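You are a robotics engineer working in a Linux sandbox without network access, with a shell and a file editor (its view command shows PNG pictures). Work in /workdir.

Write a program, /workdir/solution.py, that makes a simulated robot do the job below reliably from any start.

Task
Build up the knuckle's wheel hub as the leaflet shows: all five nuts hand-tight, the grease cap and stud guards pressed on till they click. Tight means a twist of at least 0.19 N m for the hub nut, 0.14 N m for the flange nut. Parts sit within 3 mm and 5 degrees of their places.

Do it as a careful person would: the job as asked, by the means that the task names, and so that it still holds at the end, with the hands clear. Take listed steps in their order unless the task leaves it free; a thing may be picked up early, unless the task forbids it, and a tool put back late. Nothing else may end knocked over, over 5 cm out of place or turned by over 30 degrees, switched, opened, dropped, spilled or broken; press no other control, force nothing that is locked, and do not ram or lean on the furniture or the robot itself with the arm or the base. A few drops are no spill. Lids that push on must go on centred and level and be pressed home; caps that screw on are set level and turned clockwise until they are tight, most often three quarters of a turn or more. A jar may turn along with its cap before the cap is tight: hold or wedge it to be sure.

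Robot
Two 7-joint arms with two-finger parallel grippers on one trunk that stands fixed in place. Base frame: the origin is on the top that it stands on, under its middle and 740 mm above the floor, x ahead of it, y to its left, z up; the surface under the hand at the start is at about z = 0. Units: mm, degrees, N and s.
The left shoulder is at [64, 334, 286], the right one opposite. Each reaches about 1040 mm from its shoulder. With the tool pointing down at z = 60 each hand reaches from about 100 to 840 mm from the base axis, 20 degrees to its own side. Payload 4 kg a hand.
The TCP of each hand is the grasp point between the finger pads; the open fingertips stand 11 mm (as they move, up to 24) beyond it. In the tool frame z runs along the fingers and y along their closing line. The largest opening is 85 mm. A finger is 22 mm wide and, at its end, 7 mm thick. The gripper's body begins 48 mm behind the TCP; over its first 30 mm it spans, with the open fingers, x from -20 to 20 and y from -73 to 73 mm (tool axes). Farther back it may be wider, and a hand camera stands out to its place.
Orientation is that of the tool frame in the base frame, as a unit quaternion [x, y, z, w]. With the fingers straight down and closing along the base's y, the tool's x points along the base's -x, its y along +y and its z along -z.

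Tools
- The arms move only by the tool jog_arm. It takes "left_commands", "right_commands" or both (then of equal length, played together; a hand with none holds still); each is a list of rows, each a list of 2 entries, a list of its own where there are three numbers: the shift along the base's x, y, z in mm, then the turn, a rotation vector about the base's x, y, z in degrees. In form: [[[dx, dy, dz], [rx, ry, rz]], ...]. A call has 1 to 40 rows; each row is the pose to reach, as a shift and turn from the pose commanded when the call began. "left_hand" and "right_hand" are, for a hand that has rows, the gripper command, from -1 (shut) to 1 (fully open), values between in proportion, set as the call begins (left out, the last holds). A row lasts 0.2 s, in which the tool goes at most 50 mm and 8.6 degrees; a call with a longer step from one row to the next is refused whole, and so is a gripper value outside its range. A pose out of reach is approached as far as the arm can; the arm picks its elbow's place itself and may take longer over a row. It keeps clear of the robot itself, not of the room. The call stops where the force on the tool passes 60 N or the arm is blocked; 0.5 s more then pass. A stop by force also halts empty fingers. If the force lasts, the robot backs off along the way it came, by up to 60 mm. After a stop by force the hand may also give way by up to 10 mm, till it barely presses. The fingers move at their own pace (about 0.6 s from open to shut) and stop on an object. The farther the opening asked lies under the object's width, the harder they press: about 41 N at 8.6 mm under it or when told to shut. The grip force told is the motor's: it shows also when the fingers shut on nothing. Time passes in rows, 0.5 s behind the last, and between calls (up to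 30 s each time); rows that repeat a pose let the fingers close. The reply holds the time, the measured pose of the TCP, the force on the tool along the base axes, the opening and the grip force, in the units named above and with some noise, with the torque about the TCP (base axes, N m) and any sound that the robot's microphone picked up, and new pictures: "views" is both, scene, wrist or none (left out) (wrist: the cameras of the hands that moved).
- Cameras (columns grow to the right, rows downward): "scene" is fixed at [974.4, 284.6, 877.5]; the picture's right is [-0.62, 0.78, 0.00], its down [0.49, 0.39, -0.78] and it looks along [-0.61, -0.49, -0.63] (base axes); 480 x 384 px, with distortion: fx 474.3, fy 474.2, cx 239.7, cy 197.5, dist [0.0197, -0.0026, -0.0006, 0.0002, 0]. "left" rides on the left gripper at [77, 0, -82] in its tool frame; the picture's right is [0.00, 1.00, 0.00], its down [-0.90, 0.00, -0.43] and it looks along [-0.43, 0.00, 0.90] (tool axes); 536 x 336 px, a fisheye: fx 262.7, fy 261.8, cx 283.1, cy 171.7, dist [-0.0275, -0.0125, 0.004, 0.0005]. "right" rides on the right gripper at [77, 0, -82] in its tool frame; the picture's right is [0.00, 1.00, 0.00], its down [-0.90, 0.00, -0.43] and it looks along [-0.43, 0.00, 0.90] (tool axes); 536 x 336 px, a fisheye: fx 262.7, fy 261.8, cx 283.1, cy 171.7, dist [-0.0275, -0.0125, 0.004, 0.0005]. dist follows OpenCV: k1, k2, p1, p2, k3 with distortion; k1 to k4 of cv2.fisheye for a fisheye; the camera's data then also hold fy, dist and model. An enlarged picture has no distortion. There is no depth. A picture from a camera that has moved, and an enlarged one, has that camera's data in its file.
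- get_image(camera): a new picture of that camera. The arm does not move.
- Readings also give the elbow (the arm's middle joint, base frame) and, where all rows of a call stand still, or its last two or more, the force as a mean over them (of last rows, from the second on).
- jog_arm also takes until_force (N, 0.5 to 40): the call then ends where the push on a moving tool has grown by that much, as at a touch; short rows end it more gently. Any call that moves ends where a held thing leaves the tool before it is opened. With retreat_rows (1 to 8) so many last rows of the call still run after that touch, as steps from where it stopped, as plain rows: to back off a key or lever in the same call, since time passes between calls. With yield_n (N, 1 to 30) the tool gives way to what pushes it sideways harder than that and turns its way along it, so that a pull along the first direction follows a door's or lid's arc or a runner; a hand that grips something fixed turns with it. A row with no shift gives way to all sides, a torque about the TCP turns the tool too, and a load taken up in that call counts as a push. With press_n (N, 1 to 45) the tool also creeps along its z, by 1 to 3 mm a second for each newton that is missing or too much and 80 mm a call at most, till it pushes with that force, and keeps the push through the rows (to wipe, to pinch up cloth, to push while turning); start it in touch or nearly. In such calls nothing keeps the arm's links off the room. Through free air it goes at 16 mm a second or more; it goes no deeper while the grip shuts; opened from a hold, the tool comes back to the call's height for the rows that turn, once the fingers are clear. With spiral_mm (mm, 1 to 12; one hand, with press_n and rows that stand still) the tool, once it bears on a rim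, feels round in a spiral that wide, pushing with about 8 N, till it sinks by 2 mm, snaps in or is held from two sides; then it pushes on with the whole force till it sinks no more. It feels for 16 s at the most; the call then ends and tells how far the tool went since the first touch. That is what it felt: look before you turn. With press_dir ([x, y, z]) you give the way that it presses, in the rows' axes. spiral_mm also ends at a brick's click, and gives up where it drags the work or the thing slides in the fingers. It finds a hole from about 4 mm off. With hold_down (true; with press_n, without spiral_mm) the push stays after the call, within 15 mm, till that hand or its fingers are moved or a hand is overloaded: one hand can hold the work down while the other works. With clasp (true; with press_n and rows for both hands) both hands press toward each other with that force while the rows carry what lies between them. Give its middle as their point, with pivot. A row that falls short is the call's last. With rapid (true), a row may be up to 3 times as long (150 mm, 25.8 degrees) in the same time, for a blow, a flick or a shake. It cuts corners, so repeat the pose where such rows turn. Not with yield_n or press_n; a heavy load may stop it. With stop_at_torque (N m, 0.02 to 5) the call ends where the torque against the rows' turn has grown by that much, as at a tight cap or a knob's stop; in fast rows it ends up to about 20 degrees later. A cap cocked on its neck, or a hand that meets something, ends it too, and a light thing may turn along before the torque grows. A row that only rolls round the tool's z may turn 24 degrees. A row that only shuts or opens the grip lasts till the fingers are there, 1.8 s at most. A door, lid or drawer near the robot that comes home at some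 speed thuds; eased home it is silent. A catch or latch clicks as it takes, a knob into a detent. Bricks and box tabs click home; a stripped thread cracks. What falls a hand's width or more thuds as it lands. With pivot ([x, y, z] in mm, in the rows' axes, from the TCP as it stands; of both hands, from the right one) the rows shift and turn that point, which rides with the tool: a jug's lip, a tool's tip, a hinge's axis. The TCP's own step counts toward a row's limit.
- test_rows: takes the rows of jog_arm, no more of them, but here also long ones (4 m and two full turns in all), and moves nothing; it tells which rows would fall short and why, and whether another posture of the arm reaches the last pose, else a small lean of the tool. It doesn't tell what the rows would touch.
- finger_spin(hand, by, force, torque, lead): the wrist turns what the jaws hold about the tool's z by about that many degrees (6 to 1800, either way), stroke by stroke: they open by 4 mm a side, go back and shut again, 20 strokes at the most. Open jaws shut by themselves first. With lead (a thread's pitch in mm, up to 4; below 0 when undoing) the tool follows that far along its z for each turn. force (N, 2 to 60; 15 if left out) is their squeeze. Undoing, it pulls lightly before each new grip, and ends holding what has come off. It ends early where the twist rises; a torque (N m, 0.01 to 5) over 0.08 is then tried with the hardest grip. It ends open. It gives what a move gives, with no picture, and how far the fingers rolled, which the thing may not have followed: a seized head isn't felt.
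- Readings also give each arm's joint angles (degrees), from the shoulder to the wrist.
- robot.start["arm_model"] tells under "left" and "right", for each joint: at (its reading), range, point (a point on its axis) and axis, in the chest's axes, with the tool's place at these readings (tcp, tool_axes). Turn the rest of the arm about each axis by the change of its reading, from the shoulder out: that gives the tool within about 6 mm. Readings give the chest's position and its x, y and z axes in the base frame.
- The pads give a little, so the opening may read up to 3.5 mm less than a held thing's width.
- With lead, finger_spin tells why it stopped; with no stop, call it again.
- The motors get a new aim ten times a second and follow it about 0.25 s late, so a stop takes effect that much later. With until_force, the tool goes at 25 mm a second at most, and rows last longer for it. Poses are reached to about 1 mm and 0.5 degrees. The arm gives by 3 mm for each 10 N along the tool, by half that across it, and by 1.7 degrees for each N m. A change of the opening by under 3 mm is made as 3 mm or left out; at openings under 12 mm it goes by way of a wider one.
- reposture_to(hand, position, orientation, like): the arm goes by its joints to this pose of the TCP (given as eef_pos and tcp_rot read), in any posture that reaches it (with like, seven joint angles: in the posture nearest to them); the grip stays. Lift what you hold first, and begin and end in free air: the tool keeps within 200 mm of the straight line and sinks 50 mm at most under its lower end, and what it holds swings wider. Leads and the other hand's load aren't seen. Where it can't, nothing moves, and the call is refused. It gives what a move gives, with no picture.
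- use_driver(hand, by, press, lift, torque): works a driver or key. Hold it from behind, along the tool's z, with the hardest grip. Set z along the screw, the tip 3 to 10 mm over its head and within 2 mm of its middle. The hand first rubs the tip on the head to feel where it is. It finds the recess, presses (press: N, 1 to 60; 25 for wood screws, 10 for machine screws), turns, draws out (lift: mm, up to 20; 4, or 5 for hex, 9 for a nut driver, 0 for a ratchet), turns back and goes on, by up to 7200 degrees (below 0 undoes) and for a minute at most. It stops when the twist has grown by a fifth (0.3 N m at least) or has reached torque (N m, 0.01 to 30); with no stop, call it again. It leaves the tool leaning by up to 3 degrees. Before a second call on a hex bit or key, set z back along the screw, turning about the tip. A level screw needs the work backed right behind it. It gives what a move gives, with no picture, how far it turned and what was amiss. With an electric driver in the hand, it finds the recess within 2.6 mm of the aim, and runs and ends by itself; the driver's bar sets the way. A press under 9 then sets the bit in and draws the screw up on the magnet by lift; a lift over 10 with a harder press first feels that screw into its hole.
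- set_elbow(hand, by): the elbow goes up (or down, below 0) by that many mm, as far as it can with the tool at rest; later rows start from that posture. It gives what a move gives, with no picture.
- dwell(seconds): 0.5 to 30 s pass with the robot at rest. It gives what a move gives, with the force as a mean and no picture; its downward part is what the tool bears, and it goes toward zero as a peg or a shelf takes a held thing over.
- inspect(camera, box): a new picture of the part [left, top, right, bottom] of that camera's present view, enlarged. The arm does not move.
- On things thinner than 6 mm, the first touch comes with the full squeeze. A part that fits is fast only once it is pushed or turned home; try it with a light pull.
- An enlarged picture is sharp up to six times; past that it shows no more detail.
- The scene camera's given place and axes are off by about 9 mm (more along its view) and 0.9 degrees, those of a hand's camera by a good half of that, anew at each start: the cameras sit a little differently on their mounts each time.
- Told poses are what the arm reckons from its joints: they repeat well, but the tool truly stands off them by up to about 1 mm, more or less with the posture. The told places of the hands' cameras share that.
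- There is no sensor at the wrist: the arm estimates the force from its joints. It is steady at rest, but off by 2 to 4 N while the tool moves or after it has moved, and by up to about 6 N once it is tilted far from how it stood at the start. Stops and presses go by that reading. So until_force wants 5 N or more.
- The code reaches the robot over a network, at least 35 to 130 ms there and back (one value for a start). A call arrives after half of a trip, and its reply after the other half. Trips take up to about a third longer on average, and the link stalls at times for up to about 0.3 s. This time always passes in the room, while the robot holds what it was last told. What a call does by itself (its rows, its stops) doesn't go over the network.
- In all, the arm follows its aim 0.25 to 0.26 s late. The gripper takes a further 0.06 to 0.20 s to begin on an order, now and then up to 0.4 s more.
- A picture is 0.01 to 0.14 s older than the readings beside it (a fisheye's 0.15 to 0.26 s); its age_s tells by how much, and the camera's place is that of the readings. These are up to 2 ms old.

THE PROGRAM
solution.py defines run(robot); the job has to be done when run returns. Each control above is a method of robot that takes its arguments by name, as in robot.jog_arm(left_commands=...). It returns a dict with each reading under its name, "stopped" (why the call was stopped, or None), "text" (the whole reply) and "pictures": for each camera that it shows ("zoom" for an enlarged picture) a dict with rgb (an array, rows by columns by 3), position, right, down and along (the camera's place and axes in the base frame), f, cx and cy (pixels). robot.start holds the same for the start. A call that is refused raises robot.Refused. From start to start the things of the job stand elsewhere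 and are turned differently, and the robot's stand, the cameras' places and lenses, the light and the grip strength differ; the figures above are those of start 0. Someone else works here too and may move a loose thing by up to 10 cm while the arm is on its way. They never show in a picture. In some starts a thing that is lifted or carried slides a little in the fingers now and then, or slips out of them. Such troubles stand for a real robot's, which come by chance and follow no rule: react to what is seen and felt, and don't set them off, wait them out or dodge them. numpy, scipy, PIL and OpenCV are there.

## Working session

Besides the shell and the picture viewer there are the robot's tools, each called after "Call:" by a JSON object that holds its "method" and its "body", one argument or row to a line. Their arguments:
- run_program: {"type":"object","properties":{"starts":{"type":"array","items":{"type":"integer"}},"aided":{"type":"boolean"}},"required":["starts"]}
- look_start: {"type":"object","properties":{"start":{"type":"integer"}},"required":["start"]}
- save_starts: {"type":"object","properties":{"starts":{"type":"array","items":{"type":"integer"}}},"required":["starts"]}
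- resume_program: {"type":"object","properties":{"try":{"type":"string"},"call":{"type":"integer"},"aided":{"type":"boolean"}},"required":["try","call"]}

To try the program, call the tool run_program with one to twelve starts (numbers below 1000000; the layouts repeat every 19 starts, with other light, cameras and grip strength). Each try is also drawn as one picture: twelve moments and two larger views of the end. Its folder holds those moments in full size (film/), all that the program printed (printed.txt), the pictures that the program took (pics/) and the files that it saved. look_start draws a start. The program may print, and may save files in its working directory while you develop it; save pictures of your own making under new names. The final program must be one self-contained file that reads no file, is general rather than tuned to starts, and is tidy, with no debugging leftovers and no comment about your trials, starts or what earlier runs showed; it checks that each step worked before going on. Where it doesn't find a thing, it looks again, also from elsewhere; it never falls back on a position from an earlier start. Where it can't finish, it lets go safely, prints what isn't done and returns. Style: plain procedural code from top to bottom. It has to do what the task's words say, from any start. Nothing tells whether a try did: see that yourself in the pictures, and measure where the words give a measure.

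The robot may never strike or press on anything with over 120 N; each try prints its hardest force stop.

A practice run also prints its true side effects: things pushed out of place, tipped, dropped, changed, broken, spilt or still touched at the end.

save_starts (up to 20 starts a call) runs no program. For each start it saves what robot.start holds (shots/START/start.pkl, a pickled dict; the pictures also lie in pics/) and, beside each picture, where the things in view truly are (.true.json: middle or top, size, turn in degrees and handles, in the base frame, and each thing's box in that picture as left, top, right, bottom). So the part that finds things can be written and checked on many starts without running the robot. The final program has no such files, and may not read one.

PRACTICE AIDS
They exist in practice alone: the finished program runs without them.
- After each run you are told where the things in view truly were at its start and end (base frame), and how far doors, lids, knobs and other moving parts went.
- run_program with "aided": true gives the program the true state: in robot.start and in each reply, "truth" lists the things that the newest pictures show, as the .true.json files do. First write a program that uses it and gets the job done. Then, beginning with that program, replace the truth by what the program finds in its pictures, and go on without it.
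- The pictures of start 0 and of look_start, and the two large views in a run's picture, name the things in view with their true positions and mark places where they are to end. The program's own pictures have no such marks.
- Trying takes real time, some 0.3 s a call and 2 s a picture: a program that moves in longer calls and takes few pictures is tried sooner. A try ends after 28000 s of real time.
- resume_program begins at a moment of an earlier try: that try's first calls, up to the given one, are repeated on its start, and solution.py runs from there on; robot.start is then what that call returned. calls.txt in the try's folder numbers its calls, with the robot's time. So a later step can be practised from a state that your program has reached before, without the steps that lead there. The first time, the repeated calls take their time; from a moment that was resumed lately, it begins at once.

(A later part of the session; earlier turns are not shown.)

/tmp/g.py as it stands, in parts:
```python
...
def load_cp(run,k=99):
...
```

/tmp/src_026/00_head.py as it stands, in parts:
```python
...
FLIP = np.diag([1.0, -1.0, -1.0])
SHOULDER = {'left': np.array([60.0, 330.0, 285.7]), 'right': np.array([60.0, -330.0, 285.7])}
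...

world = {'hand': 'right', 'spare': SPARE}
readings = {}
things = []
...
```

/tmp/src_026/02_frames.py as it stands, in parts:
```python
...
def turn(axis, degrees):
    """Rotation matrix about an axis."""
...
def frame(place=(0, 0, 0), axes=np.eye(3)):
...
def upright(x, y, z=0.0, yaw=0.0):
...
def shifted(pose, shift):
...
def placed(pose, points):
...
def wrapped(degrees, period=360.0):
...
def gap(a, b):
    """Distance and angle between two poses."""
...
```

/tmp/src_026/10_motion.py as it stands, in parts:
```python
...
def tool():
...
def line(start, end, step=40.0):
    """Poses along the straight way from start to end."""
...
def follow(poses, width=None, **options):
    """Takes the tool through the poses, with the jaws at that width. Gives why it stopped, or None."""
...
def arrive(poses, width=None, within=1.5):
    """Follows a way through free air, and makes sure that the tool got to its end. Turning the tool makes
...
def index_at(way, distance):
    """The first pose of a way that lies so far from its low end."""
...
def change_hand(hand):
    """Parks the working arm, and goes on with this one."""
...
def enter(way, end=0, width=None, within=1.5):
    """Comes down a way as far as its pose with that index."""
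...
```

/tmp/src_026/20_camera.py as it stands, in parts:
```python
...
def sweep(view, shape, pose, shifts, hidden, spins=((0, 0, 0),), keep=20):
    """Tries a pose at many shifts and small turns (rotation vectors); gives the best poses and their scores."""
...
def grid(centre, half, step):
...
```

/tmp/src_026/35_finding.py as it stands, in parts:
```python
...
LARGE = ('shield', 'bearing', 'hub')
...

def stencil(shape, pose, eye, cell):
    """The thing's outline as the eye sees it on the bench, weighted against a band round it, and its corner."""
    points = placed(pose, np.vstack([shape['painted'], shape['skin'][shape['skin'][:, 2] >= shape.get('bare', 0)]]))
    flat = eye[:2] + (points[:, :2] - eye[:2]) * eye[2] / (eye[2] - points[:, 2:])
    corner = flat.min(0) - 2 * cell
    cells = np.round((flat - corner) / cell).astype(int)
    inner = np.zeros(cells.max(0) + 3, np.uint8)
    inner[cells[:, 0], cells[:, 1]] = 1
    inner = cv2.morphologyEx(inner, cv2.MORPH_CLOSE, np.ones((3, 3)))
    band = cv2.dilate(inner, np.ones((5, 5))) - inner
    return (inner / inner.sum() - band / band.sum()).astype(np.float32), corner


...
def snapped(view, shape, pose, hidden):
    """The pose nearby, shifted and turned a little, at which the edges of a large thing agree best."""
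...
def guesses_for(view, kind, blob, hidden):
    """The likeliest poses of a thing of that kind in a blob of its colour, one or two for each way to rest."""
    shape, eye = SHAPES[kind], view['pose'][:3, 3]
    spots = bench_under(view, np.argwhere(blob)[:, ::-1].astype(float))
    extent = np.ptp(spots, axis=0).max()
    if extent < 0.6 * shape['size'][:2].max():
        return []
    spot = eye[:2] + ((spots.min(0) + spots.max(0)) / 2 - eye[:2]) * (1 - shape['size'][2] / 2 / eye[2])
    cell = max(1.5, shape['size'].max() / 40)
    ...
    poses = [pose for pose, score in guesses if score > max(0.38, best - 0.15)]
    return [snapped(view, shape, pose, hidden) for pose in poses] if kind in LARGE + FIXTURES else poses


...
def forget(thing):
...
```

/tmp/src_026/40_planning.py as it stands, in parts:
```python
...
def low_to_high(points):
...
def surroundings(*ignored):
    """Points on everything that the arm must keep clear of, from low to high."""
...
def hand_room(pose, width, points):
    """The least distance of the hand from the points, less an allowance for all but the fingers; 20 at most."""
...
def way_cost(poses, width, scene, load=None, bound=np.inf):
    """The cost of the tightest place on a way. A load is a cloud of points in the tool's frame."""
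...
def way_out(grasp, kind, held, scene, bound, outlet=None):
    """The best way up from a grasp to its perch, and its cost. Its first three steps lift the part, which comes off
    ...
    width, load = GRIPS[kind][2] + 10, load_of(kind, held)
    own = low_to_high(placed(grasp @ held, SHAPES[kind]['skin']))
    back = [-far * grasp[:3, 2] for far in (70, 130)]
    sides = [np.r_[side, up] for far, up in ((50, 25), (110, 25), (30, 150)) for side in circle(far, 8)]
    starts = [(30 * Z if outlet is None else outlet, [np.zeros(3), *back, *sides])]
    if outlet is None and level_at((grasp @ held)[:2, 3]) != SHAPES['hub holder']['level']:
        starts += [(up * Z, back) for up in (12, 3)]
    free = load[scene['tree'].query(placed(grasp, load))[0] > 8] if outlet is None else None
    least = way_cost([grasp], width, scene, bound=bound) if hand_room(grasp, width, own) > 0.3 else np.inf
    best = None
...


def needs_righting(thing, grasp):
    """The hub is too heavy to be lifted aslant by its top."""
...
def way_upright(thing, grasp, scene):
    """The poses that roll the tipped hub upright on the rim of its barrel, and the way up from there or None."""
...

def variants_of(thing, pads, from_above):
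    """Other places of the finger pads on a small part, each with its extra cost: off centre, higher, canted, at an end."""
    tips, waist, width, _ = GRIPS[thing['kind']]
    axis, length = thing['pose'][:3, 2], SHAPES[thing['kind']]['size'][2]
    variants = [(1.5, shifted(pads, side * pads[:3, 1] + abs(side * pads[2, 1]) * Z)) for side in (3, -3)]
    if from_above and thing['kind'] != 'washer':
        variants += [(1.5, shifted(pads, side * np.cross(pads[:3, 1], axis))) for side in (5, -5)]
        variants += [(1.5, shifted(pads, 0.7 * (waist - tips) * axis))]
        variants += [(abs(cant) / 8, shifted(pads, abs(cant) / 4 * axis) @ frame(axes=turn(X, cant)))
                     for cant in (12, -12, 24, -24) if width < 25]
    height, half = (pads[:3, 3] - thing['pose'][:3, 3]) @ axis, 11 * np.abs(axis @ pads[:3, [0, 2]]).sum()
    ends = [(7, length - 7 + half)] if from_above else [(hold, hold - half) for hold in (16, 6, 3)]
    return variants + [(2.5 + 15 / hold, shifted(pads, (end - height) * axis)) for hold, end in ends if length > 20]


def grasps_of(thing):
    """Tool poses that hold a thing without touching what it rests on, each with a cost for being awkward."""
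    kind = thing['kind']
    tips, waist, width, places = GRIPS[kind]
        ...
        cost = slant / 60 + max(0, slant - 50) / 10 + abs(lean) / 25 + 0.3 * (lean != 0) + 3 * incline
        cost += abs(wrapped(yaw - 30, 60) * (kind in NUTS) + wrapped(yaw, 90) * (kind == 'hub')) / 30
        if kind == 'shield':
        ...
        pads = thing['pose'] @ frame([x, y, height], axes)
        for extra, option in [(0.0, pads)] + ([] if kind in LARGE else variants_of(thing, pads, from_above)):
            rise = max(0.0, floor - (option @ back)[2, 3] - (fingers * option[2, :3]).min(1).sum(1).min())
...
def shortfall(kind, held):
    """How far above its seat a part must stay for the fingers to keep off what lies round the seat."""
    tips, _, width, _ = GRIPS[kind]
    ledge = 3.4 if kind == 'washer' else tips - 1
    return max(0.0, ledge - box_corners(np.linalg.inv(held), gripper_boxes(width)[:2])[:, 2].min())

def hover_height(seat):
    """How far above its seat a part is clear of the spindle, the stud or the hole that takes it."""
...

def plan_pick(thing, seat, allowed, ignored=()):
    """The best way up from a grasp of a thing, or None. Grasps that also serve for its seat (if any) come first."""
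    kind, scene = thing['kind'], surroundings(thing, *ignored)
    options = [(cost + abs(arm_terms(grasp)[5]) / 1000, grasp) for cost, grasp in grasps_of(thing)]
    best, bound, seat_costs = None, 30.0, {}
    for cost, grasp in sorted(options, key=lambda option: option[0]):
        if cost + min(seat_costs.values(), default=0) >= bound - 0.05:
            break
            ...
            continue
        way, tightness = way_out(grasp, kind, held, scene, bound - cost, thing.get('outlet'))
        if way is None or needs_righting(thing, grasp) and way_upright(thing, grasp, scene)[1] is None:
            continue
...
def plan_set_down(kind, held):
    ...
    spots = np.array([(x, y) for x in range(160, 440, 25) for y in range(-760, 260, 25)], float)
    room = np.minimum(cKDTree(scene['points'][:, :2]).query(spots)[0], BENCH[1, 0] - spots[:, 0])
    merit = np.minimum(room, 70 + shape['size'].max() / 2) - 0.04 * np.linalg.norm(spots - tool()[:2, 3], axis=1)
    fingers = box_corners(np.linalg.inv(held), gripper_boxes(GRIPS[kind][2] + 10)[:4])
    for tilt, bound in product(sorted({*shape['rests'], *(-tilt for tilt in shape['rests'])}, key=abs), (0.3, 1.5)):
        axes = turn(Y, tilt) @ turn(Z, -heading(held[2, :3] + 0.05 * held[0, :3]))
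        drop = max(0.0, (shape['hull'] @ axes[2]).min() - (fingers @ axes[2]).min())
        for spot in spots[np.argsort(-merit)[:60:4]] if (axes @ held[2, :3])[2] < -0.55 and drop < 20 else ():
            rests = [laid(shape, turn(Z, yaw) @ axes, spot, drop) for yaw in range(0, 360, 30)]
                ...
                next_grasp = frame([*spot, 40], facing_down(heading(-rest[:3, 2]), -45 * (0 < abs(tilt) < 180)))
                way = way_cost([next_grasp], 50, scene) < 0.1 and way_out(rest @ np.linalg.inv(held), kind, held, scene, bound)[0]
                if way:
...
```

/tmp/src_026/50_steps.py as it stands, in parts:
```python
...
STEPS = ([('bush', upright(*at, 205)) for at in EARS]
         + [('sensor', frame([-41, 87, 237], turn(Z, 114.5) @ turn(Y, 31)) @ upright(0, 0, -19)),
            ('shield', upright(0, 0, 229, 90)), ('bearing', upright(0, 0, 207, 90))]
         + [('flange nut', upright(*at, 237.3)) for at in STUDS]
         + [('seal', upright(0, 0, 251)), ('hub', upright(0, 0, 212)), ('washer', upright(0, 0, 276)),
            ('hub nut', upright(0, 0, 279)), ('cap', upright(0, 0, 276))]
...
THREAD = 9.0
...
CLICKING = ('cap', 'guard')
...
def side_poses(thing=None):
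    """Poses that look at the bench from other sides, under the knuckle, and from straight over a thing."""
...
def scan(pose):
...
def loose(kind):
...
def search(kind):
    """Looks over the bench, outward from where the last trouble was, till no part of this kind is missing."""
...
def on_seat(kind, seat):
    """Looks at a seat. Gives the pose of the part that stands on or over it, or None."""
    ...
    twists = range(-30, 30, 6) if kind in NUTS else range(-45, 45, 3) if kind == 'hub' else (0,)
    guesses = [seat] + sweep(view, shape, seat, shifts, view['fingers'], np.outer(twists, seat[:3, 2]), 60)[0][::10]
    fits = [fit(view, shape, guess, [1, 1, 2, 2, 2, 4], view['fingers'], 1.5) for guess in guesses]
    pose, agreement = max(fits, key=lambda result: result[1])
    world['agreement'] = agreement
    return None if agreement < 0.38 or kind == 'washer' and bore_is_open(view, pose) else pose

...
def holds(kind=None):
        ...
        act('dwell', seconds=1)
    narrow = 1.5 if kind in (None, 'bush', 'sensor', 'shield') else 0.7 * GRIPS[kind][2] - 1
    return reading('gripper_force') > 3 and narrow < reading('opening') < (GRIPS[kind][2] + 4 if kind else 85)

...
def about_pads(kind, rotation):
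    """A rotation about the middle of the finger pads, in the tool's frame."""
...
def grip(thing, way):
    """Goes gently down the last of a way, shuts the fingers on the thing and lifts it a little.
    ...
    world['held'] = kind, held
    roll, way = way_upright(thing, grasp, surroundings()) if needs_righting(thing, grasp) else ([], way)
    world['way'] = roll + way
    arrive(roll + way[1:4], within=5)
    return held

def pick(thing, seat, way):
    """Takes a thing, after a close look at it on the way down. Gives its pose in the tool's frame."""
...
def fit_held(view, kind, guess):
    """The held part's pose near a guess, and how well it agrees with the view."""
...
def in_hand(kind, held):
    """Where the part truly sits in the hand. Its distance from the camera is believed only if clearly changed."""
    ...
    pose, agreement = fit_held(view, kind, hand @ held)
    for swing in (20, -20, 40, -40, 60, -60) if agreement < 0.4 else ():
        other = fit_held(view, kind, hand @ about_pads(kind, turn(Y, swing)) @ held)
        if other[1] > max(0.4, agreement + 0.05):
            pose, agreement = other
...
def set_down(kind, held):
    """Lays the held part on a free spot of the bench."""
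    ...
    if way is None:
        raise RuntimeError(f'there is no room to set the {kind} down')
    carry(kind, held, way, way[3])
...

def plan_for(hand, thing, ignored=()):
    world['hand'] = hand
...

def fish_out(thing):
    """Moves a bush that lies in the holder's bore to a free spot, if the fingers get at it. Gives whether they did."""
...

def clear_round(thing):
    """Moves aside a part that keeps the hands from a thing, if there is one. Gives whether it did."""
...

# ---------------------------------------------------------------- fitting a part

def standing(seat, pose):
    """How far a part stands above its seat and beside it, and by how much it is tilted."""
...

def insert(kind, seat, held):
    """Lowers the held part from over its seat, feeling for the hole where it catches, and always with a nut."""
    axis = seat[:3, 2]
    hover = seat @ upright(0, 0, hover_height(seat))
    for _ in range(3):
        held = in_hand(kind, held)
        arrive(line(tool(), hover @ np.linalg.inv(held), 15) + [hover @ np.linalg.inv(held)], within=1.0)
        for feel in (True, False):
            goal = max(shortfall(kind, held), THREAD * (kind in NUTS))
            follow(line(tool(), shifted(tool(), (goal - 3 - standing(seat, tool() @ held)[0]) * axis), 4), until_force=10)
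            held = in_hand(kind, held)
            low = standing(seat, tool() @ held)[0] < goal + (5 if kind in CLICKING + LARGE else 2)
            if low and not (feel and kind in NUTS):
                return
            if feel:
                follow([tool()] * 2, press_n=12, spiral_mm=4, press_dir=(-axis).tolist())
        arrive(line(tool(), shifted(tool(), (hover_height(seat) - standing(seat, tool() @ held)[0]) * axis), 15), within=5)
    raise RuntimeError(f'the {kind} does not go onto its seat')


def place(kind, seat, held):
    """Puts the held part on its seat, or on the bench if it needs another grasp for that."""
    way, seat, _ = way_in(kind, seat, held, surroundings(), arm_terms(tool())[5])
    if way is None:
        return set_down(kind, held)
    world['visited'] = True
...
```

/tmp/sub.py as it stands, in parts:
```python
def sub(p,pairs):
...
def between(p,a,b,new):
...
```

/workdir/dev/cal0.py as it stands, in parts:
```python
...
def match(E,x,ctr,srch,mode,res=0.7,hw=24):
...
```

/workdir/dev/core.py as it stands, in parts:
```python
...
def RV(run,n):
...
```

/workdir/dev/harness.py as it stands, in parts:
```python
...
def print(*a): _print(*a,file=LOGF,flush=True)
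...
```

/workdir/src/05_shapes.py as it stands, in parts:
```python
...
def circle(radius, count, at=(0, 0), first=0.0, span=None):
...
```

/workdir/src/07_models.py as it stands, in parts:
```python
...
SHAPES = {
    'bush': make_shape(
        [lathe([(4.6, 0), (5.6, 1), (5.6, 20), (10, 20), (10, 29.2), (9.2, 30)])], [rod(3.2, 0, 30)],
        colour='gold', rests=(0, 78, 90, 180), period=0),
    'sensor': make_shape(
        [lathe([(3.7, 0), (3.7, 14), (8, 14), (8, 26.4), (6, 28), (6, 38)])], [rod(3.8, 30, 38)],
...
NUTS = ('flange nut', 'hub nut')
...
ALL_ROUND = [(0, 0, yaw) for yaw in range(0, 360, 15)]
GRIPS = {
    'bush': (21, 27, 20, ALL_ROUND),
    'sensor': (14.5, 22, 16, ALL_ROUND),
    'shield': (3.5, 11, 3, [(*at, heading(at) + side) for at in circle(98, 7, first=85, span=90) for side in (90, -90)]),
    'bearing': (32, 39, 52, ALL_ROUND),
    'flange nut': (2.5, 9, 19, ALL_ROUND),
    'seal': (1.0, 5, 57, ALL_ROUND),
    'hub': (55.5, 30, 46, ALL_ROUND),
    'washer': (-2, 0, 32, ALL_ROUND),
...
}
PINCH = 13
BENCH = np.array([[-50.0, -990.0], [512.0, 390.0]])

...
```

View /tmp/s.png

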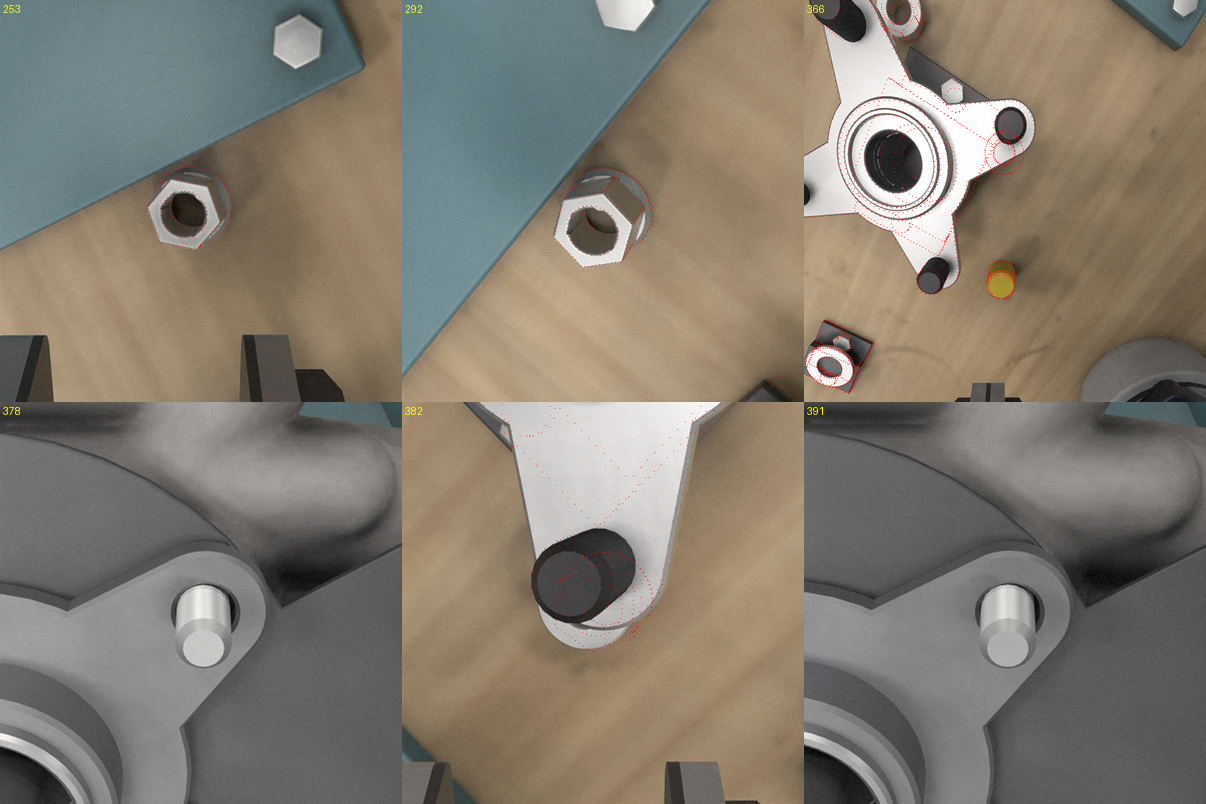

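```bash
cd /workdir; export OMP_NUM_THREADS=1 OPENBLAS_NUM_THREADS=1; cat > /tmp/e.py <<'EOF'
exec(open('/tmp/sub.py').read())
sub('src/07_models.py',[("'bush': (21, 27, 20, ALL_ROUND)","'bush': (16, 27, 20, ALL_ROUND)"),("'hub': (55.5, 30, 46, ALL_ROUND)","'hub': (38, 30, 62, ALL_ROUND)"),
("PINCH = 13\n","LEDGES = {'bush': 20, 'washer': 3.4}  # how low the fingertips can go on a seated part, where it is less than in its grip\nPINCH = 13\n")])
sub('src/35_finding.py',[("""    return [snapped(view, shape, pose, hidden) for pose in poses] if kind""","""    poses += [end_for_end(shape, pose) for pose in poses if kind == 'guard']
    return [snapped(view, shape, pose, hidden) for pose in poses] if kind"""),
("def stencil(","""def end_for_end(shape, pose):
    return pose @ frame(shape['size'][2] * Z, FLIP)


def stencil(""")])
between('src/40_planning.py',"def needs_righting","def grasps_of",'''def variants_of(thing, pads, from_above):
    """Other places of the finger pads on a part, each with its extra cost: off centre, higher, canted, at an end."""
    tips, waist, width, _ = GRIPS[thing['kind']]
    axis, length = thing['pose'][:3, 2], SHAPES[thing['kind']]['size'][2]
    if thing['kind'] in LARGE:
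        return [(1.5, shifted(pads, -down * axis)) for down in (8, 16) if thing['kind'] == 'hub' and not from_above]
    variants = [(1.5, shifted(pads, side * pads[:3, 1] + abs(side * pads[2, 1]) * Z)) for side in (3, -3)]
    if from_above and thing['kind'] != 'washer':
        variants += [(1.5, shifted(pads, side * np.cross(pads[:3, 1], axis))) for side in (5, -5)]
        rises = [(0.7 * (waist - tips), 0)] + [(abs(cant) / 4, cant) for cant in (12, -12, 24, -24) if width < 25]
        variants += [(max(1, abs(cant) / 8) + (12 / (length - tips - up)) ** 2, shifted(pads, up * axis) @ frame(axes=turn(X, cant)))
                     for up, cant in rises]
    height, half = (pads[:3, 3] - thing['pose'][:3, 3]) @ axis, 11 * np.abs(axis @ pads[:3, [0, 2]]).sum()
    ends = [(7, length - 7 + half)] if from_above else [(hold, hold - half) for hold in (16, 6, 3)]
    return variants + [(2.5 + 15 / hold, shifted(pads, (end - height) * axis)) for hold, end in ends if length > 20]


''')
sub('src/40_planning.py',[
("cost += abs(wrapped(yaw - 30, 60) * (kind in NUTS) + wrapped(yaw, 90) * (kind == 'hub')) / 30","cost += abs(wrapped(yaw - 30, 60)) / 30 * (kind in NUTS)"),
("[(0.0, pads)] + ([] if kind in LARGE else variants_of(thing, pads, from_above)):","[(0.0, pads)] + variants_of(thing, pads, from_above):"),
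("ledge = 3.4 if kind == 'washer' else tips - 1\n    return max(0.0, ledge - box","return max(0.0, LEDGES.get(kind, tips - 1) - box"),
("""    own = low_to_high(placed(grasp @ held, SHAPES[kind]['skin']))
""","""    own = low_to_high(placed(grasp @ held, SHAPES[kind]['skin']))
    if hand_room(grasp, width, own) <= 0.3:
        if not world['held']:
            return None, bound
        own = own[:0]  # a part that sits askew in the fingers has to be let go all the same
"""),
("least = way_cost([grasp], width, scene, bound=bound) if hand_room(grasp, width, own) > 0.3 else np.inf","least = max(way_cost([grasp], opening, scene, bound=bound) for opening in (width, width - 10))"),
("def plan_pick(thing, seat, allowed, ignored=()):\n    \"\"\"The best way up from a grasp of a thing, or None. Grasps that also serve for its seat (if any) come first.\"\"\"",
 "def plan_pick(thing, seat, allowed, limit=AWKWARD, ignored=()):\n    \"\"\"The best way up from a grasp of a thing that costs less than the limit, or None.\n    Grasps that also serve for its seat (if any) come first.\"\"\""),
("best, bound, seat_costs = None, 30.0, {}","best, bound, seat_costs = None, np.inf, {}"),
("if cost + min(seat_costs.values(), default=0) >= bound - 0.05:","if cost >= limit or cost + min(seat_costs.values(), default=0) >= bound - 0.05:"),
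("way_out(grasp, kind, held, scene, bound - cost, thing.get('outlet'))\n        if way is None or needs_righting(thing, grasp) and way_upright(thing, grasp, scene)[1] is None:","way_out(grasp, kind, held, scene, min(bound, limit) - cost, thing.get('outlet'))\n        if way is None:"),
("""    room = np.minimum(cKDTree(scene['points'][:, :2])""","""    spots = spots[np.abs(np.linalg.norm(spots - SHOULDER['right'][:2], axis=1) - 465) < 185]
    room = np.minimum(cKDTree(scene['points'][:, :2])"""),
("""    for tilt, bound in product(sorted({*shape['rests'], *(-tilt for tilt in shape['rests'])}, key=abs), (0.3, 1.5)):""",
"""    tilts = sorted({*shape['rests'], *(-tilt for tilt in shape['rests'])}, key=abs)
    for tilt, bound, steep in [*product(tilts, (0.3, 1.5), [0.55]), *product(tilts, (1.5, 6), [0.35])]:"""),
("if (axes @ held[2, :3])[2] < -0.55 and drop < 20 else ():","if (axes @ held[2, :3])[2] < -steep and drop < 20 else ():"),
("way_cost([next_grasp], 50, scene) < 0.1 and","way_cost([next_grasp], 50, scene) < bound / 3 and"),
])
sub('src/00_head.py',[("\nworld = {","EASY, AWKWARD = 4.5, 30.0  # limits for the cost of a grasp\n\nworld = {")])
sub('src/50_steps.py',[
("frame([-41, 87, 237], turn(Z, 114.5) @ turn(Y, 31))","frame([-41.4, 86.8, 237], turn(Z, 105) @ turn(Y, 30.5))"),
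("""    guesses = [seat] + sweep(view, shape, seat, shifts, view['fingers'], np.outer(twists, seat[:3, 2]), 60)[0][::10]
""","""    spins = grid([0, 0], 12, 4) if kind in ('shield', 'seal', 'cap') else np.outer(twists, seat[:3, 2])
    guesses = [seat] + sweep(view, shape, seat, shifts, view['fingers'], spins, 60)[0][::10]
"""),
("    narrow = 1.5 if kind in (None, 'bush', 'sensor', 'shield') else 0.7 * GRIPS[kind][2] - 1\n","    narrow = 1.5 if kind in (None, 'bush', 'sensor', 'shield') else min(30, 0.7 * GRIPS[kind][2] - 1)\n"),
("""    roll, way = way_upright(thing, grasp, surroundings()) if needs_righting(thing, grasp) else ([], way)
    world['way'] = roll + way
    arrive(roll + way[1:4], within=5)
""","""    arrive(way[1:4], within=5)
"""),
("""    for swing in (20, -20, 40, -40, 60, -60) if agreement < 0.4 else ():
        other = fit_held(view, kind, hand @ about_pads(kind, turn(Y, swing)) @ held)
""","""    swung = [about_pads(kind, turn(Y, swing)) @ held for swing in (20, -20, 40, -40, 60, -60) if agreement < 0.4]
    for guess in swung + [end_for_end(shape, held)] * (kind == 'guard'):
        other = fit_held(view, kind, hand @ guess)
"""),
("raise RuntimeError(f'there is no room to set","raise LookupError(f'there is no room to set"),
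])
between('src/50_steps.py',"def plan_for","def fish_out",'''def plan_for(hand, thing, limit, ignored=()):
    world['hand'] = hand
    way = plan_pick(thing, None, untried, limit, ignored)
    world['hand'] = 'right'
    return way


# Each of the next four helps with a thing that the right hand cannot grasp well, and gives whether it did anything.

def study(thing):
    """Takes two better looks at a thing, once."""
    if thing.get('studied'):
        return False
    thing.update(studied=True, sharpness=0.0)
    for pose in sorted(side_poses(thing), key=lambda pose: gap(pose, thing['pose'])[0])[:2]:
        scan(pose)
    return True


def pass_across(thing, limit):
    """Has the left arm move a thing to a free spot."""
    way = plan_for('left', thing, limit)
    if way:
        world['tried'].append(way[0])
        change_hand('left')
        enter(way, index_at(way, 18), GRIPS[thing['kind']][2] + 10, within=1.0)
        set_down(thing['kind'], grip(thing, way))
    return way is not None


''')
between('src/50_steps.py',"def clear_round","# ---------------------------------------------------------------- fitting",'''def clear_round(thing, limit):
    """Moves aside a part that keeps the hands from a thing."""
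    others = [other for other in things if other is not thing and other['kind'] in GRIPS]
    blocked_way = plan_for('right', thing, limit, others) or plan_for('left', thing, limit, others)
    for other in others if blocked_way else ():
        points = low_to_high(placed(other['pose'], SHAPES[other['kind']]['skin']))
        room = min(hand_room(pose, GRIPS[thing['kind']][2] + 10, points) for pose in blocked_way)
        way = plan_pick(other, None, untried, limit) if room < 2 else None
        if way:
            set_down(other['kind'], pick(other, None, way))
            return True
    return False


def fetch(kind, seat):
    """Picks up a part of this kind, and gives its pose in the tool's frame; or makes one easier to grasp."""
    search(kind)
    if not loose(kind):
        raise LookupError(f'no {kind} is to be seen')
    choice = sorted(loose(kind), key=lambda thing: ('outlet' not in thing, -thing['pose'][2, 2].round(1)))
    for limit in (EASY, AWKWARD):
        for thing in choice:
            way = plan_pick(thing, seat, untried, AWKWARD if 'outlet' in thing else limit)
            if way:
                return pick(thing, seat, way)
        if any(study(thing) or fish_out(thing) or pass_across(thing, limit) or clear_round(thing, limit) for thing in choice):
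            return None
    for thing in choice:
        forget(thing)
    raise LookupError(f'there is no way to grasp the {kind}')


''')
between('src/50_steps.py',"def insert","def place",'''def insert(kind, seat, held):
    """Lowers the held part from over its seat, feeling for the hole where it catches, and always with a nut.
    The shield would jam on the studs under that push, so it is lifted instead and tried a little aside."""
    axis = seat[:3, 2]
    aims = [(0, 0), *circle(1.5, 3), *circle(1.5, 3, first=60), *circle(3, 6)] if kind == 'shield' else [(0, 0)] * 3
    for aim in aims:
        held = in_hand(kind, held)
        hover = seat @ upright(*aim, hover_height(seat)) @ np.linalg.inv(held)
        if gap(tool(), hover)[1] > 25:
            raise RuntimeError(f'the {kind} has turned in the fingers')
        arrive(line(tool(), hover, 15) + [hover], within=1.0)
        for feel in (True, False)[kind == 'shield':]:
            goal = max(shortfall(kind, held), THREAD * (kind in NUTS))
            follow(line(tool(), shifted(tool(), (goal - 3 - standing(seat, tool() @ held)[0]) * axis), 4), until_force=10)
            held = in_hand(kind, held)
            low = standing(seat, tool() @ held)[0] < goal + (2 if kind in NUTS + ('seal',) else 5)
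            if world['clicked'] and kind in CLICKING or low and not (feel and kind in NUTS):
                return
            if feel:
                follow([tool()] * 2, press_n=12, spiral_mm=4, press_dir=(-axis).tolist())
        arrive(line(tool(), shifted(tool(), (hover_height(seat) - standing(seat, tool() @ held)[0]) * axis), 15), within=5)
    raise RuntimeError(f'the {kind} does not go onto its seat')


''')
sub('src/50_steps.py',[("""    \"\"\"Moves a bush that lies in the holder's bore to a free spot, if the fingers get at it. Gives whether they did.\"\"\"""","""    \"\"\"Moves a bush that lies in the holder's bore to a free spot.\"\"\"""")])
sub('src/60_run.py',[]) 
EOF
python3 /tmp/e.py; grep -n "RuntimeError, world\|RuntimeError, robot" src/*.py; sed -i "s/if way is not None and needs_righting.*continue$/pass/" /tmp/g.py; sed -i "s/def load_cp(run,k=99):/def load_cp(run,k=99):/; s/world\['tried'\]=\[\]/world['tried']=[]; world['held']=None/" /tmp/g.py; dev/tr.sh 026_start73 "=== step 16" "=== step 17" | grep -v "look\|repost" | head -50 | cut -c1-200
```

```text
src/60_run.py:7:    except (RuntimeError, world['robot'].Refused) as trouble:
src/60_run.py:21:    except (RuntimeError, robot.Refused) as trouble:
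=== step 16 call 687 wall 2832 guard
688 j 2 t2246 [332.7 -267. 429.9] F [-1.9 -2. -0.7] op 24.8 0 q3 -3 
 PICK guard [477.3 -94.2 1.6] yaw -0.1 axis [-0. -0.] tilt 0 slant 0 askew 0
689 j 6 t2251 [467.8 -99.5 430.5] F [0.2 -1.4 -0.5] op 24.8 0 q3 -12 
690 j 15 {rh: -0.36} t2254 [476.6 -94.8 124.2] F [-1.4 -1.3 1.] op 27.8 0 q3 -10 
692 j 5 t2259 [476.9 -94.4 48.7] F [-1.1 -1.5 1.] op 27.8 0 q3 -9 
693 j 3 {'until_force': 14} t2260 [478. -93.7 28.5] F [-0.6 -0.4 0.4] op 27.8 0 q3 -8 
694 j 1 {rh: -1.0} t2261 [478. -93.7 28.4] F [-0.3 -0.9 0.8] op 17.0 35 q3 -8 
695 j 3 t2262 [477.3 -94.1 60.] F [-0.5 -1. -1.7] op 17.0 35 q3 -9 
 INHAND guard shift [-0. -0.1 0.5] turn [-0. -3.5 -0.] rel [160.6 207.1 33.2] yaw 0.6 axis [3.3 1.5] q 0.80
697 j 22 t2269 [279.2 -335.4 321.2] F [-1.2 -0.9 0.4] op 17.0 34 q3 1 
 TRUTH stud guard [279.0, -335.0, 306.0] 42.0 4 [292.0, 319.0]
 INHAND guard shift [0.2 0. -0.2] turn [0.1 0. 0.3] rel [-34.9 -34.1 294.6] yaw 15.0 axis [0. -0.] q 0.78
699 j 2 t2270 [280.1 -336.5 322.3] F [-0.8 -0.5 -0.6] op 17.0 35 q3 1 
700 j 9 {'until_force': 10} t2272 [279.8 -336.3 313.3] F [-2.1 -0.2 2.] op 17.0 35 q3 1 stopped in row 5: FORCE
 TRUTH stud guard [280.0, -336.0, 298.0] 18.0 4 [284.0, 311.0]
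 INHAND guard shift [-0.1 0. -0.1] turn [0. 0. 0.] rel [-34.4 -35.1 286.8] yaw 15.0 axis [0. -0.1] q 0.75
702 j 2 {'press_n': 12, 'spiral_mm': 4, 'press_dir': [-0.0, -0.0, -1.0]} t2276 [280.2 -335.8 295.1] F [-1.8 -0.4 2.4] op 17.0 35 q3 1 the right tool went since the first touch: [0.2, 0.8, -1
703 j 2 {'until_force': 10} t2277 [279.8 -335.9 293.7] F [-1.8 -0.9 -1.6] op 17.0 35 q3 1 heard: snap | stopped in row 2: FORCE
 TRUTH stud guard [280.0, -335.0, 278.0] 18.0 2 [265.0, 292.0]
 INHAND guard shift [2.3 -0. -4.4] turn [0. -5.8 0.2] rel [-33.2 -33.2 271.7] yaw 14.6 axis [4.5 3.9] q 0.80
705 j 2 t2278 [280.3 -335.9 318.7] F [-0.4 -0.5 -1.9] op 17.0 35 q3 1 heard: pop
 TRUTH stud guard [281.0, -335.0, 303.0] 17.0 2 [290.0, 316.0]
 INHAND guard shift [0. 0. 0.1] turn [0. -0.1 0.] rel [-32.6 -33.1 296.7] yaw 14.5 axis [4.5 3.8] q 0.80
707 j 2 t2279 [276.7 -338.8 316.9] F [0.1 -0.9 -0.8] op 17.0 35 q3 6 
708 j 7 {'until_force': 10} t2280 [277.2 -338.2 312.6] F [-0.6 -1. 1.] op 17.0 35 q3 6 stopped in row 4: FORCE
 TRUTH stud guard [279.0, -336.0, 297.0] 18.0 8 [283.0, 312.0]
 INHAND guard shift [0. 0. 0.] turn [0. 0.1 0.1] rel [-34. -33.9 291.] yaw 15.2 axis [0.1 -0.] q 0.79
710 j 2 {'press_n': 12, 'spiral_mm': 4, 'press_dir': [-0.0, -0.0, -1.0]} t2285 [278.1 -337.1 305.1] F [-1.5 -1.7 1.] op 17.0 35 q3 6 the right tool went since the first touch: [1.0, 1.1, -7.
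711 j 4 {'until_force': 10} t2286 [278.2 -337.1 304.9] F [-1.4 -1.3 1.] op 17.0 35 q3 6 stopped in row 3: FORCE
 TRUTH stud guard [280.0, -335.0, 290.0] 18.0 7 [275.0, 304.0]
 INHAND guard shift [-0. -0. -0.] turn [-0. -0.2 -0.3] rel [-33. -33. 283.3] yaw 15.4 axis [0. 0.5] q 0.84
713 j 1 t2288 [278.1 -337.1 317.6] F [-0.9 0. -1.6] op 17.0 35 q3 6 
 TRUTH stud guard [280.0, -335.0, 302.0] 18.0 7 [288.0, 316.0]
 INHAND guard shift [-0. 0. -0.] turn [0. -0. 0.2] rel [-33.1 -33. 296.] yaw 15.3 axis [0. 0.4] q 0.80
715 j 2 t2289 [276.7 -338.6 317.3] F [0.3 -0.5 -0.2] op 17.0 35 q3 7 
716 j 7 {'until_force': 10} t2290 [277.1 -338.5 312.9] F [-0.1 0.4 1.8] op 17.0 35 q3 7 stopped in row 3: FORCE
 TRUTH stud guard [279.0, -336.0, 297.0] 18.0 8 [283.0, 312.0]
 INHAND guard shift [0. 0. -0.] turn [-0. 0. -0.1] rel [-34.1 -34.1 291.3] yaw 15.3 axis [0. -0.3] q 0.80
718 j 2 {'press_n': 12, 'spiral_mm': 4, 'press_dir': [-0.0, -0.0, -1.0]} t2295 [278. -337.4 305.2] F [-1.1 -0.7 1.8] op 17.0 35 q3 7 the right tool went since the first touch: [1.1, 1.1, -7.
719 j 4 {'until_force': 10} t2296 [278. -337.4 305.1] F [-1.1 -0.8 1.9] op 17.0 36 q3 7 stopped in row 3: FORCE
 TRUTH stud guard [280.0, -335.0, 290.0] 18.0 8 [276.0, 304.0]
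 INHAND guard shift [-0. -0. 0.] turn [-0. -0.1 -0.1] rel [-33.2 -33.1 283.5] yaw 15.5 axis [-0.1 0.1] q 0.83
721 j 1 t2297 [277.9 -337.3 317.] F [-0.5 -1.2 -1.6] op 17.0 35 q3 7 
Going on after trouble with the guard: the guard does not go onto its seat
722 j 20 t2302 [405.3 -562.5 55.1] F [-1.3 -1.2 -0.1] op 17.0 34 q3 13 
723 j 8 {'until_force': 8} t2305 [405.7 -562.6 28.9] F [-0.6 -1.5 1.4] op 17.0 35 q3 10 stopped in row 8: FORCE
724 j 1 {rh: -0.41} t2306 [406.3 -563.3 28.6] F [-0.9 -1.1 0.4] op 24.8 0 q3 10 
725 j 22 t2311 [359.5 -588. 430.2] F [-0.9 0. -1.1] op 24.8 0 q3 24 
727 j 3 t2317 [277.3 -336.3 385.1] F [0.6 -1.4 0.9] op 24.8 0 q3 4 
```

```bash
cd /workdir; export OMP_NUM_THREADS=1 OPENBLAS_NUM_THREADS=1; sed -i "s/    except (RuntimeError, world\['robot'\].Refused) as trouble:/    except (RuntimeError, LookupError, world['robot'].Refused) as trouble:/" src/60_run.py; cat > /tmp/a.py <<'EOF'
exec(open('/tmp/g.py').read())
import re
visit=lambda p:None
for run in sys.argv[1:]:
    L=open(f'/workdir/runs/{run}/trace.txt').read().split('\n'); load_cp(run if run[:3]!='027' else '026_start66',3); out=[]
    for l in L:
        m=re.match(r'(\d+) look',l)
        if m: n=int(m[1])
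        m=re.match(r"\s+ONSEAT (shield|seal|cap) (None|.*array\(\[(.*?)\]\)\)) q (.*)",l)
        if m:
            v=RV(run,n); look=lambda *a,**k:v; seat=world['knuckle']@[s for k,s in STEPS if k==m[1]][0]; t=time.time(); p=on_seat(m[1],seat)
            print(run,n,m[1],'old',m[3],m[4],'new',None if p is None else np.round(standing(seat,p),1),'%.2f'%world['agreement'],'%.1fs'%(time.time()-t))
EOF
(python3 /tmp/a.py 027_start66 026_start95 026_start75 > /tmp/o1 2>&1 & python3 /tmp/a.py 026_start67 026_start73 026_start74 026_start69 026_start65 021_start21 022_start47 > /tmp/o2 2>&1; wait); cat /tmp/o1 /tmp/o2
```

```text
027_start66 160 shield old 20. ,  2.7,  2.2 0.47 new [21.   3.2  1.1] 0.45 0.4s
027_start66 178 shield old 1.6, 0.3, 0.2 0.77 new [1.6 0.3 0.2] 0.77 0.4s
027_start66 197 shield old 1.7, 0.3, 0.1 0.78 new [1.7 0.3 0.1] 0.78 0.4s
027_start66 216 shield old 23.2,  3.9,  0.3 0.79 new [23.2  3.9  0.3] 0.79 0.4s
027_start66 235 shield old 1.7, 0.4, 0.1 0.78 new [1.7 0.4 0.1] 0.78 0.3s
027_start66 254 shield old 1.5, 0.7, 0.1 0.77 new [1.6 0.6 0.2] 0.77 0.4s
027_start66 273 shield old 0.9, 0.9, 2.7 0.44 new [9.9 0.2 9.8] 0.78 0.3s
027_start66 294 shield old 1.3, 0.7, 0.2 0.77 new [1.3 0.7 0.2] 0.77 0.3s
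027_start66 314 shield old 1.3, 0.4, 0.2 0.78 new [1.3 0.4 0.2] 0.78 0.3s
027_start66 333 shield old 1.5, 0.5, 0.2 0.77 new [1.5 0.5 0.2] 0.77 0.3s
027_start66 353 shield old 1.9, 0.7, 0.2 0.76 new [2.  0.6 0.2] 0.76 0.3s
027_start66 372 shield old 1.7, 0.7, 0.3 0.77 new [1.7 0.7 0.3] 0.77 0.3s
027_start66 391 shield old 1.6, 0.1, 0.1 0.77 new [1.6 0.1 0.1] 0.77 0.4s
027_start66 410 shield old 1.5, 0.4, 0.1 0.78 new [1.5 0.4 0.1] 0.78 0.3s
026_start95 239 shield old None 0.35 new None 0.35 0.3s
026_start95 271 shield old 1.6, 0.6, 0.2 0.78 new [1.6 0.6 0.2] 0.78 0.3s
026_start95 450 seal old 0. , 0.2, 0.1 0.64 new [-0.3  0.2  0.4] 0.65 0.2s
026_start95 551 cap old 0.6, 1.4, 0.6 0.85 new [0.6 1.4 0.6] 0.85 0.2s
026_start75 171 shield old None 0.35 new None 0.35 0.4s
026_start75 201 shield old 1.6, 0.3, 0.4 0.78 new [1.5 0.3 0.4] 0.78 0.3s
026_start75 391 seal old 0.3, 0.3, 0.4 0.66 new [0.3 0.3 0.4] 0.66 0.3s
026_start75 494 cap old -0.8,  0.6,  0.5 0.87 new [-0.8  0.6  0.5] 0.87 0.3s
026_start67 160 shield old None 0.34 new None 0.35 0.5s
026_start67 180 shield old 1.7, 0.8, 0.3 0.81 new [1.7 0.8 0.3] 0.81 0.5s
026_start67 365 seal old -0.4,  0.4,  0.4 0.67 new [-0.4  0.4  0.5] 0.67 0.3s
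026_start67 467 cap old -0.7,  0.3,  0.5 0.84 new [-0.7  0.3  0.5] 0.84 0.3s
026_start73 228 shield old 1.3, 0.4, 0.3 0.78 new [1.3 0.4 0.3] 0.78 0.5s
026_start73 422 seal old 0.5, 0.2, 0.1 0.67 new [0.5 0.2 0.1] 0.67 0.3s
026_start73 639 cap old -1. ,  0.3,  0.6 0.83 new [-1.   0.3  0.6] 0.83 0.3s
026_start74 238 shield old 0.9, 1. , 0.4 0.73 new [0.9 1.  0.4] 0.73 0.5s
026_start74 445 seal old 0.4, 0.2, 0.4 0.61 new [0.4 0.2 0.4] 0.61 0.3s
026_start74 545 cap old -0.3,  0.8,  0.5 0.84 new [-0.4  0.8  0.5] 0.84 0.3s
026_start69 210 shield old 1.5, 0.5, 0.2 0.75 new [1.5 0.6 0.2] 0.75 0.6s
026_start69 391 seal old -0.2,  0.2,  0.6 0.66 new [-0.2  0.2  0.6] 0.66 0.3s
026_start69 567 cap old -0.6,  0.7,  0.5 0.86 new [-0.6  0.7  0.5] 0.86 0.2s
026_start65 294 shield old 1.1, 0.7, 0.  0.78 new [1.1 0.6 0. ] 0.78 0.3s
026_start65 481 seal old 1. , 0.3, 0.7 0.66 new [1.2 0.2 0.6] 0.66 0.2s
026_start65 584 cap old -1.1,  0.7,  0.8 0.85 new [-1.   0.6  0.8] 0.85 0.2s
021_start21 139 shield old 1.2, 1.6, 0.1 0.78 new [1.1 1.6 0. ] 0.78 0.4s
021_start21 307 seal old None 0.27 new None 0.34 0.2s
021_start21 332 seal old 0.2, 3.7, 0.6 0.61 new [0.2 3.7 0.7] 0.60 0.2s
021_start21 562 cap old -0.4,  1.8,  0.7 0.85 new [-0.4  1.8  0.7] 0.85 0.2s
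022_start47 140 shield old None 0.32 new None 0.32 0.3s
022_start47 160 shield old 2.3, 0.8, 0.3 0.76 new [2.3 0.8 0.3] 0.76 0.3s
022_start47 344 seal old -1.1,  1.4,  0.7 0.63 new [-1.   1.3  0.6] 0.62 0.2s
022_start47 585 cap old -0.2,  1.1,  0.6 0.83 new [-0.2  1.1  0.6] 0.83 0.2s
```

```bash
cd /workdir; python3 - <<'EOF'
import glob,re,collections,numpy as np
D=collections.defaultdict(list); S=collections.defaultdict(list)
for f in sorted(glob.glob('runs/02[0-7]_*/trace.txt')):
    for l in open(f):
        m=re.match(r"\s+ONSEAT ([a-z ]+) None q (.*)",l)
        if m: D[m[1]].append(float(m[2]))
        m=re.match(r"\s+ONSEAT ([a-z ]+) \('.* q (.*)",l)
        if m: S[m[1]].append(float(m[2]))
for k in S: print(k,'absent',len(D[k]),sorted(D[k])[-5:],'present',len(S[k]),sorted(S[k])[:6])
EOF
```

```text
bush absent 24 [0.19, 0.19, 0.2, 0.2, 0.21] present 81 [0.76, 0.76, 0.76, 0.77, 0.77, 0.77]
sensor absent 9 [0.16, 0.17, 0.17, 0.17, 0.2] present 154 [0.72, 0.76, 0.76, 0.77, 0.77, 0.77]
shield absent 5 [0.32, 0.32, 0.34, 0.35, 0.35] present 40 [0.44, 0.47, 0.71, 0.73, 0.73, 0.73]
bearing absent 0 [] present 26 [0.52, 0.53, 0.53, 0.54, 0.56, 0.56]
flange nut absent 12 [0.21, 0.21, 0.21, 0.21, 0.22] present 206 [0.49, 0.49, 0.51, 0.51, 0.51, 0.52]
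seal absent 1 [0.27] present 25 [0.61, 0.61, 0.61, 0.61, 0.62, 0.63]
hub absent 23 [0.25, 0.25, 0.25, 0.25, 0.25] present 42 [0.53, 0.53, 0.54, 0.54, 0.56, 0.56]
washer absent 7 [0.44, 0.46, 0.48, 0.49, 0.51] present 23 [0.49, 0.5, 0.55, 0.58, 0.61, 0.61]
hub nut absent 17 [0.3, 0.3, 0.3, 0.31, 0.31] present 40 [0.67, 0.67, 0.68, 0.68, 0.68, 0.69]
cap absent 0 [] present 20 [0.77, 0.77, 0.78, 0.81, 0.81, 0.82]
guard absent 12 [0.3, 0.3, 0.3, 0.32, 0.35] present 79 [0.68, 0.69, 0.69, 0.69, 0.69, 0.69]
```

```bash
cd /workdir; export OMP_NUM_THREADS=1 OPENBLAS_NUM_THREADS=1; sed -i "s/return None if agreement < 0.38 or/return None if agreement < 0.43 or/" src/50_steps.py; cat > /tmp/a.py <<'EOF'
exec(open('/tmp/g.py').read())
import re
visit=lambda p:None
R=collections.defaultdict(list)
for run in sys.argv[1:]:
    L=open(f'/workdir/runs/{run}/trace.txt').read().split('\n'); load_cp(run,3); out=[]
    for l in L:
        m=re.match(r'(\d+) look',l)
        if m: n=int(m[1])
        m=re.match(r'=== step (\d+)',l)
        if m: k=int(m[1])
        m=re.match(r"\s+ONSEAT (shield|bearing|hub|seal) \(",l)
        if m:
            kinds={'shield':['bearing'],'bearing':['seal'],'seal':['hub'],'hub':['cap'] if k==13 else ['washer']}[m[1]]
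            v=RV(run,n); look=lambda *a,**k:v
            for kind in kinds:
                seat=world['knuckle']@[s for k,s in STEPS if k==kind][0]; p=on_seat(kind,seat); R[kind].append('%.2f%s'%(world['agreement'],'' if p is None else '!'))
for k in R: print(k,*R[k])
EOF
python3 /tmp/a.py $(cd runs; ls -d 026* 022*)
```

```text
Traceback (most recent call last):
  File "/tmp/a.py", line 6, in <module>
    L=open(f'/workdir/runs/{run}/trace.txt').read().split('\n'); load_cp(run,3); out=[]
                                                                 ~~~~~~~^^^^^^^
  File "<string>", line 4, in load_cp
FileNotFoundError: [Errno 2] No such file or directory: '/workdir/runs/022_start50/cp03.pkl'
```

```bash
cd /workdir; export OMP_NUM_THREADS=1 OPENBLAS_NUM_THREADS=1; sed -i 's/load_cp(run,3)/load_cp(run,0)/' /tmp/a.py; python3 /tmp/a.py $(cd runs; ls -d 026* 022*)
```

```text
bearing 0.24 0.25 0.27 0.30 0.22 0.30 0.28 0.21 0.27 0.31 0.30 0.24 0.30 0.33 0.32 0.29 0.27 0.30 0.22 0.31 0.31 0.33
seal 0.38 0.38 0.35 0.39 0.38 0.38 0.38 0.39 0.39 0.39 0.39 0.30 0.37 0.37 0.36 0.34 0.39 0.35 0.36 0.40 0.37 0.41
hub 0.16 0.17 0.17 0.21 0.17 0.19 0.21 0.17 0.17 0.21 0.21 0.17 0.21 0.24 0.19 0.19 0.18 0.17 0.20 0.21 0.22
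washer 0.61 0.54 0.56 0.59 0.61 0.59 0.58 0.57 0.57 0.57 0.62 0.59 0.59 0.58 0.56 0.60 0.62 0.60 0.58
cap 0.35 0.37 0.38 0.37 0.40 0.38 0.39 0.39 0.38 0.40 0.39 0.40 0.41 0.39 0.37 0.38 0.36 0.37 0.38
```

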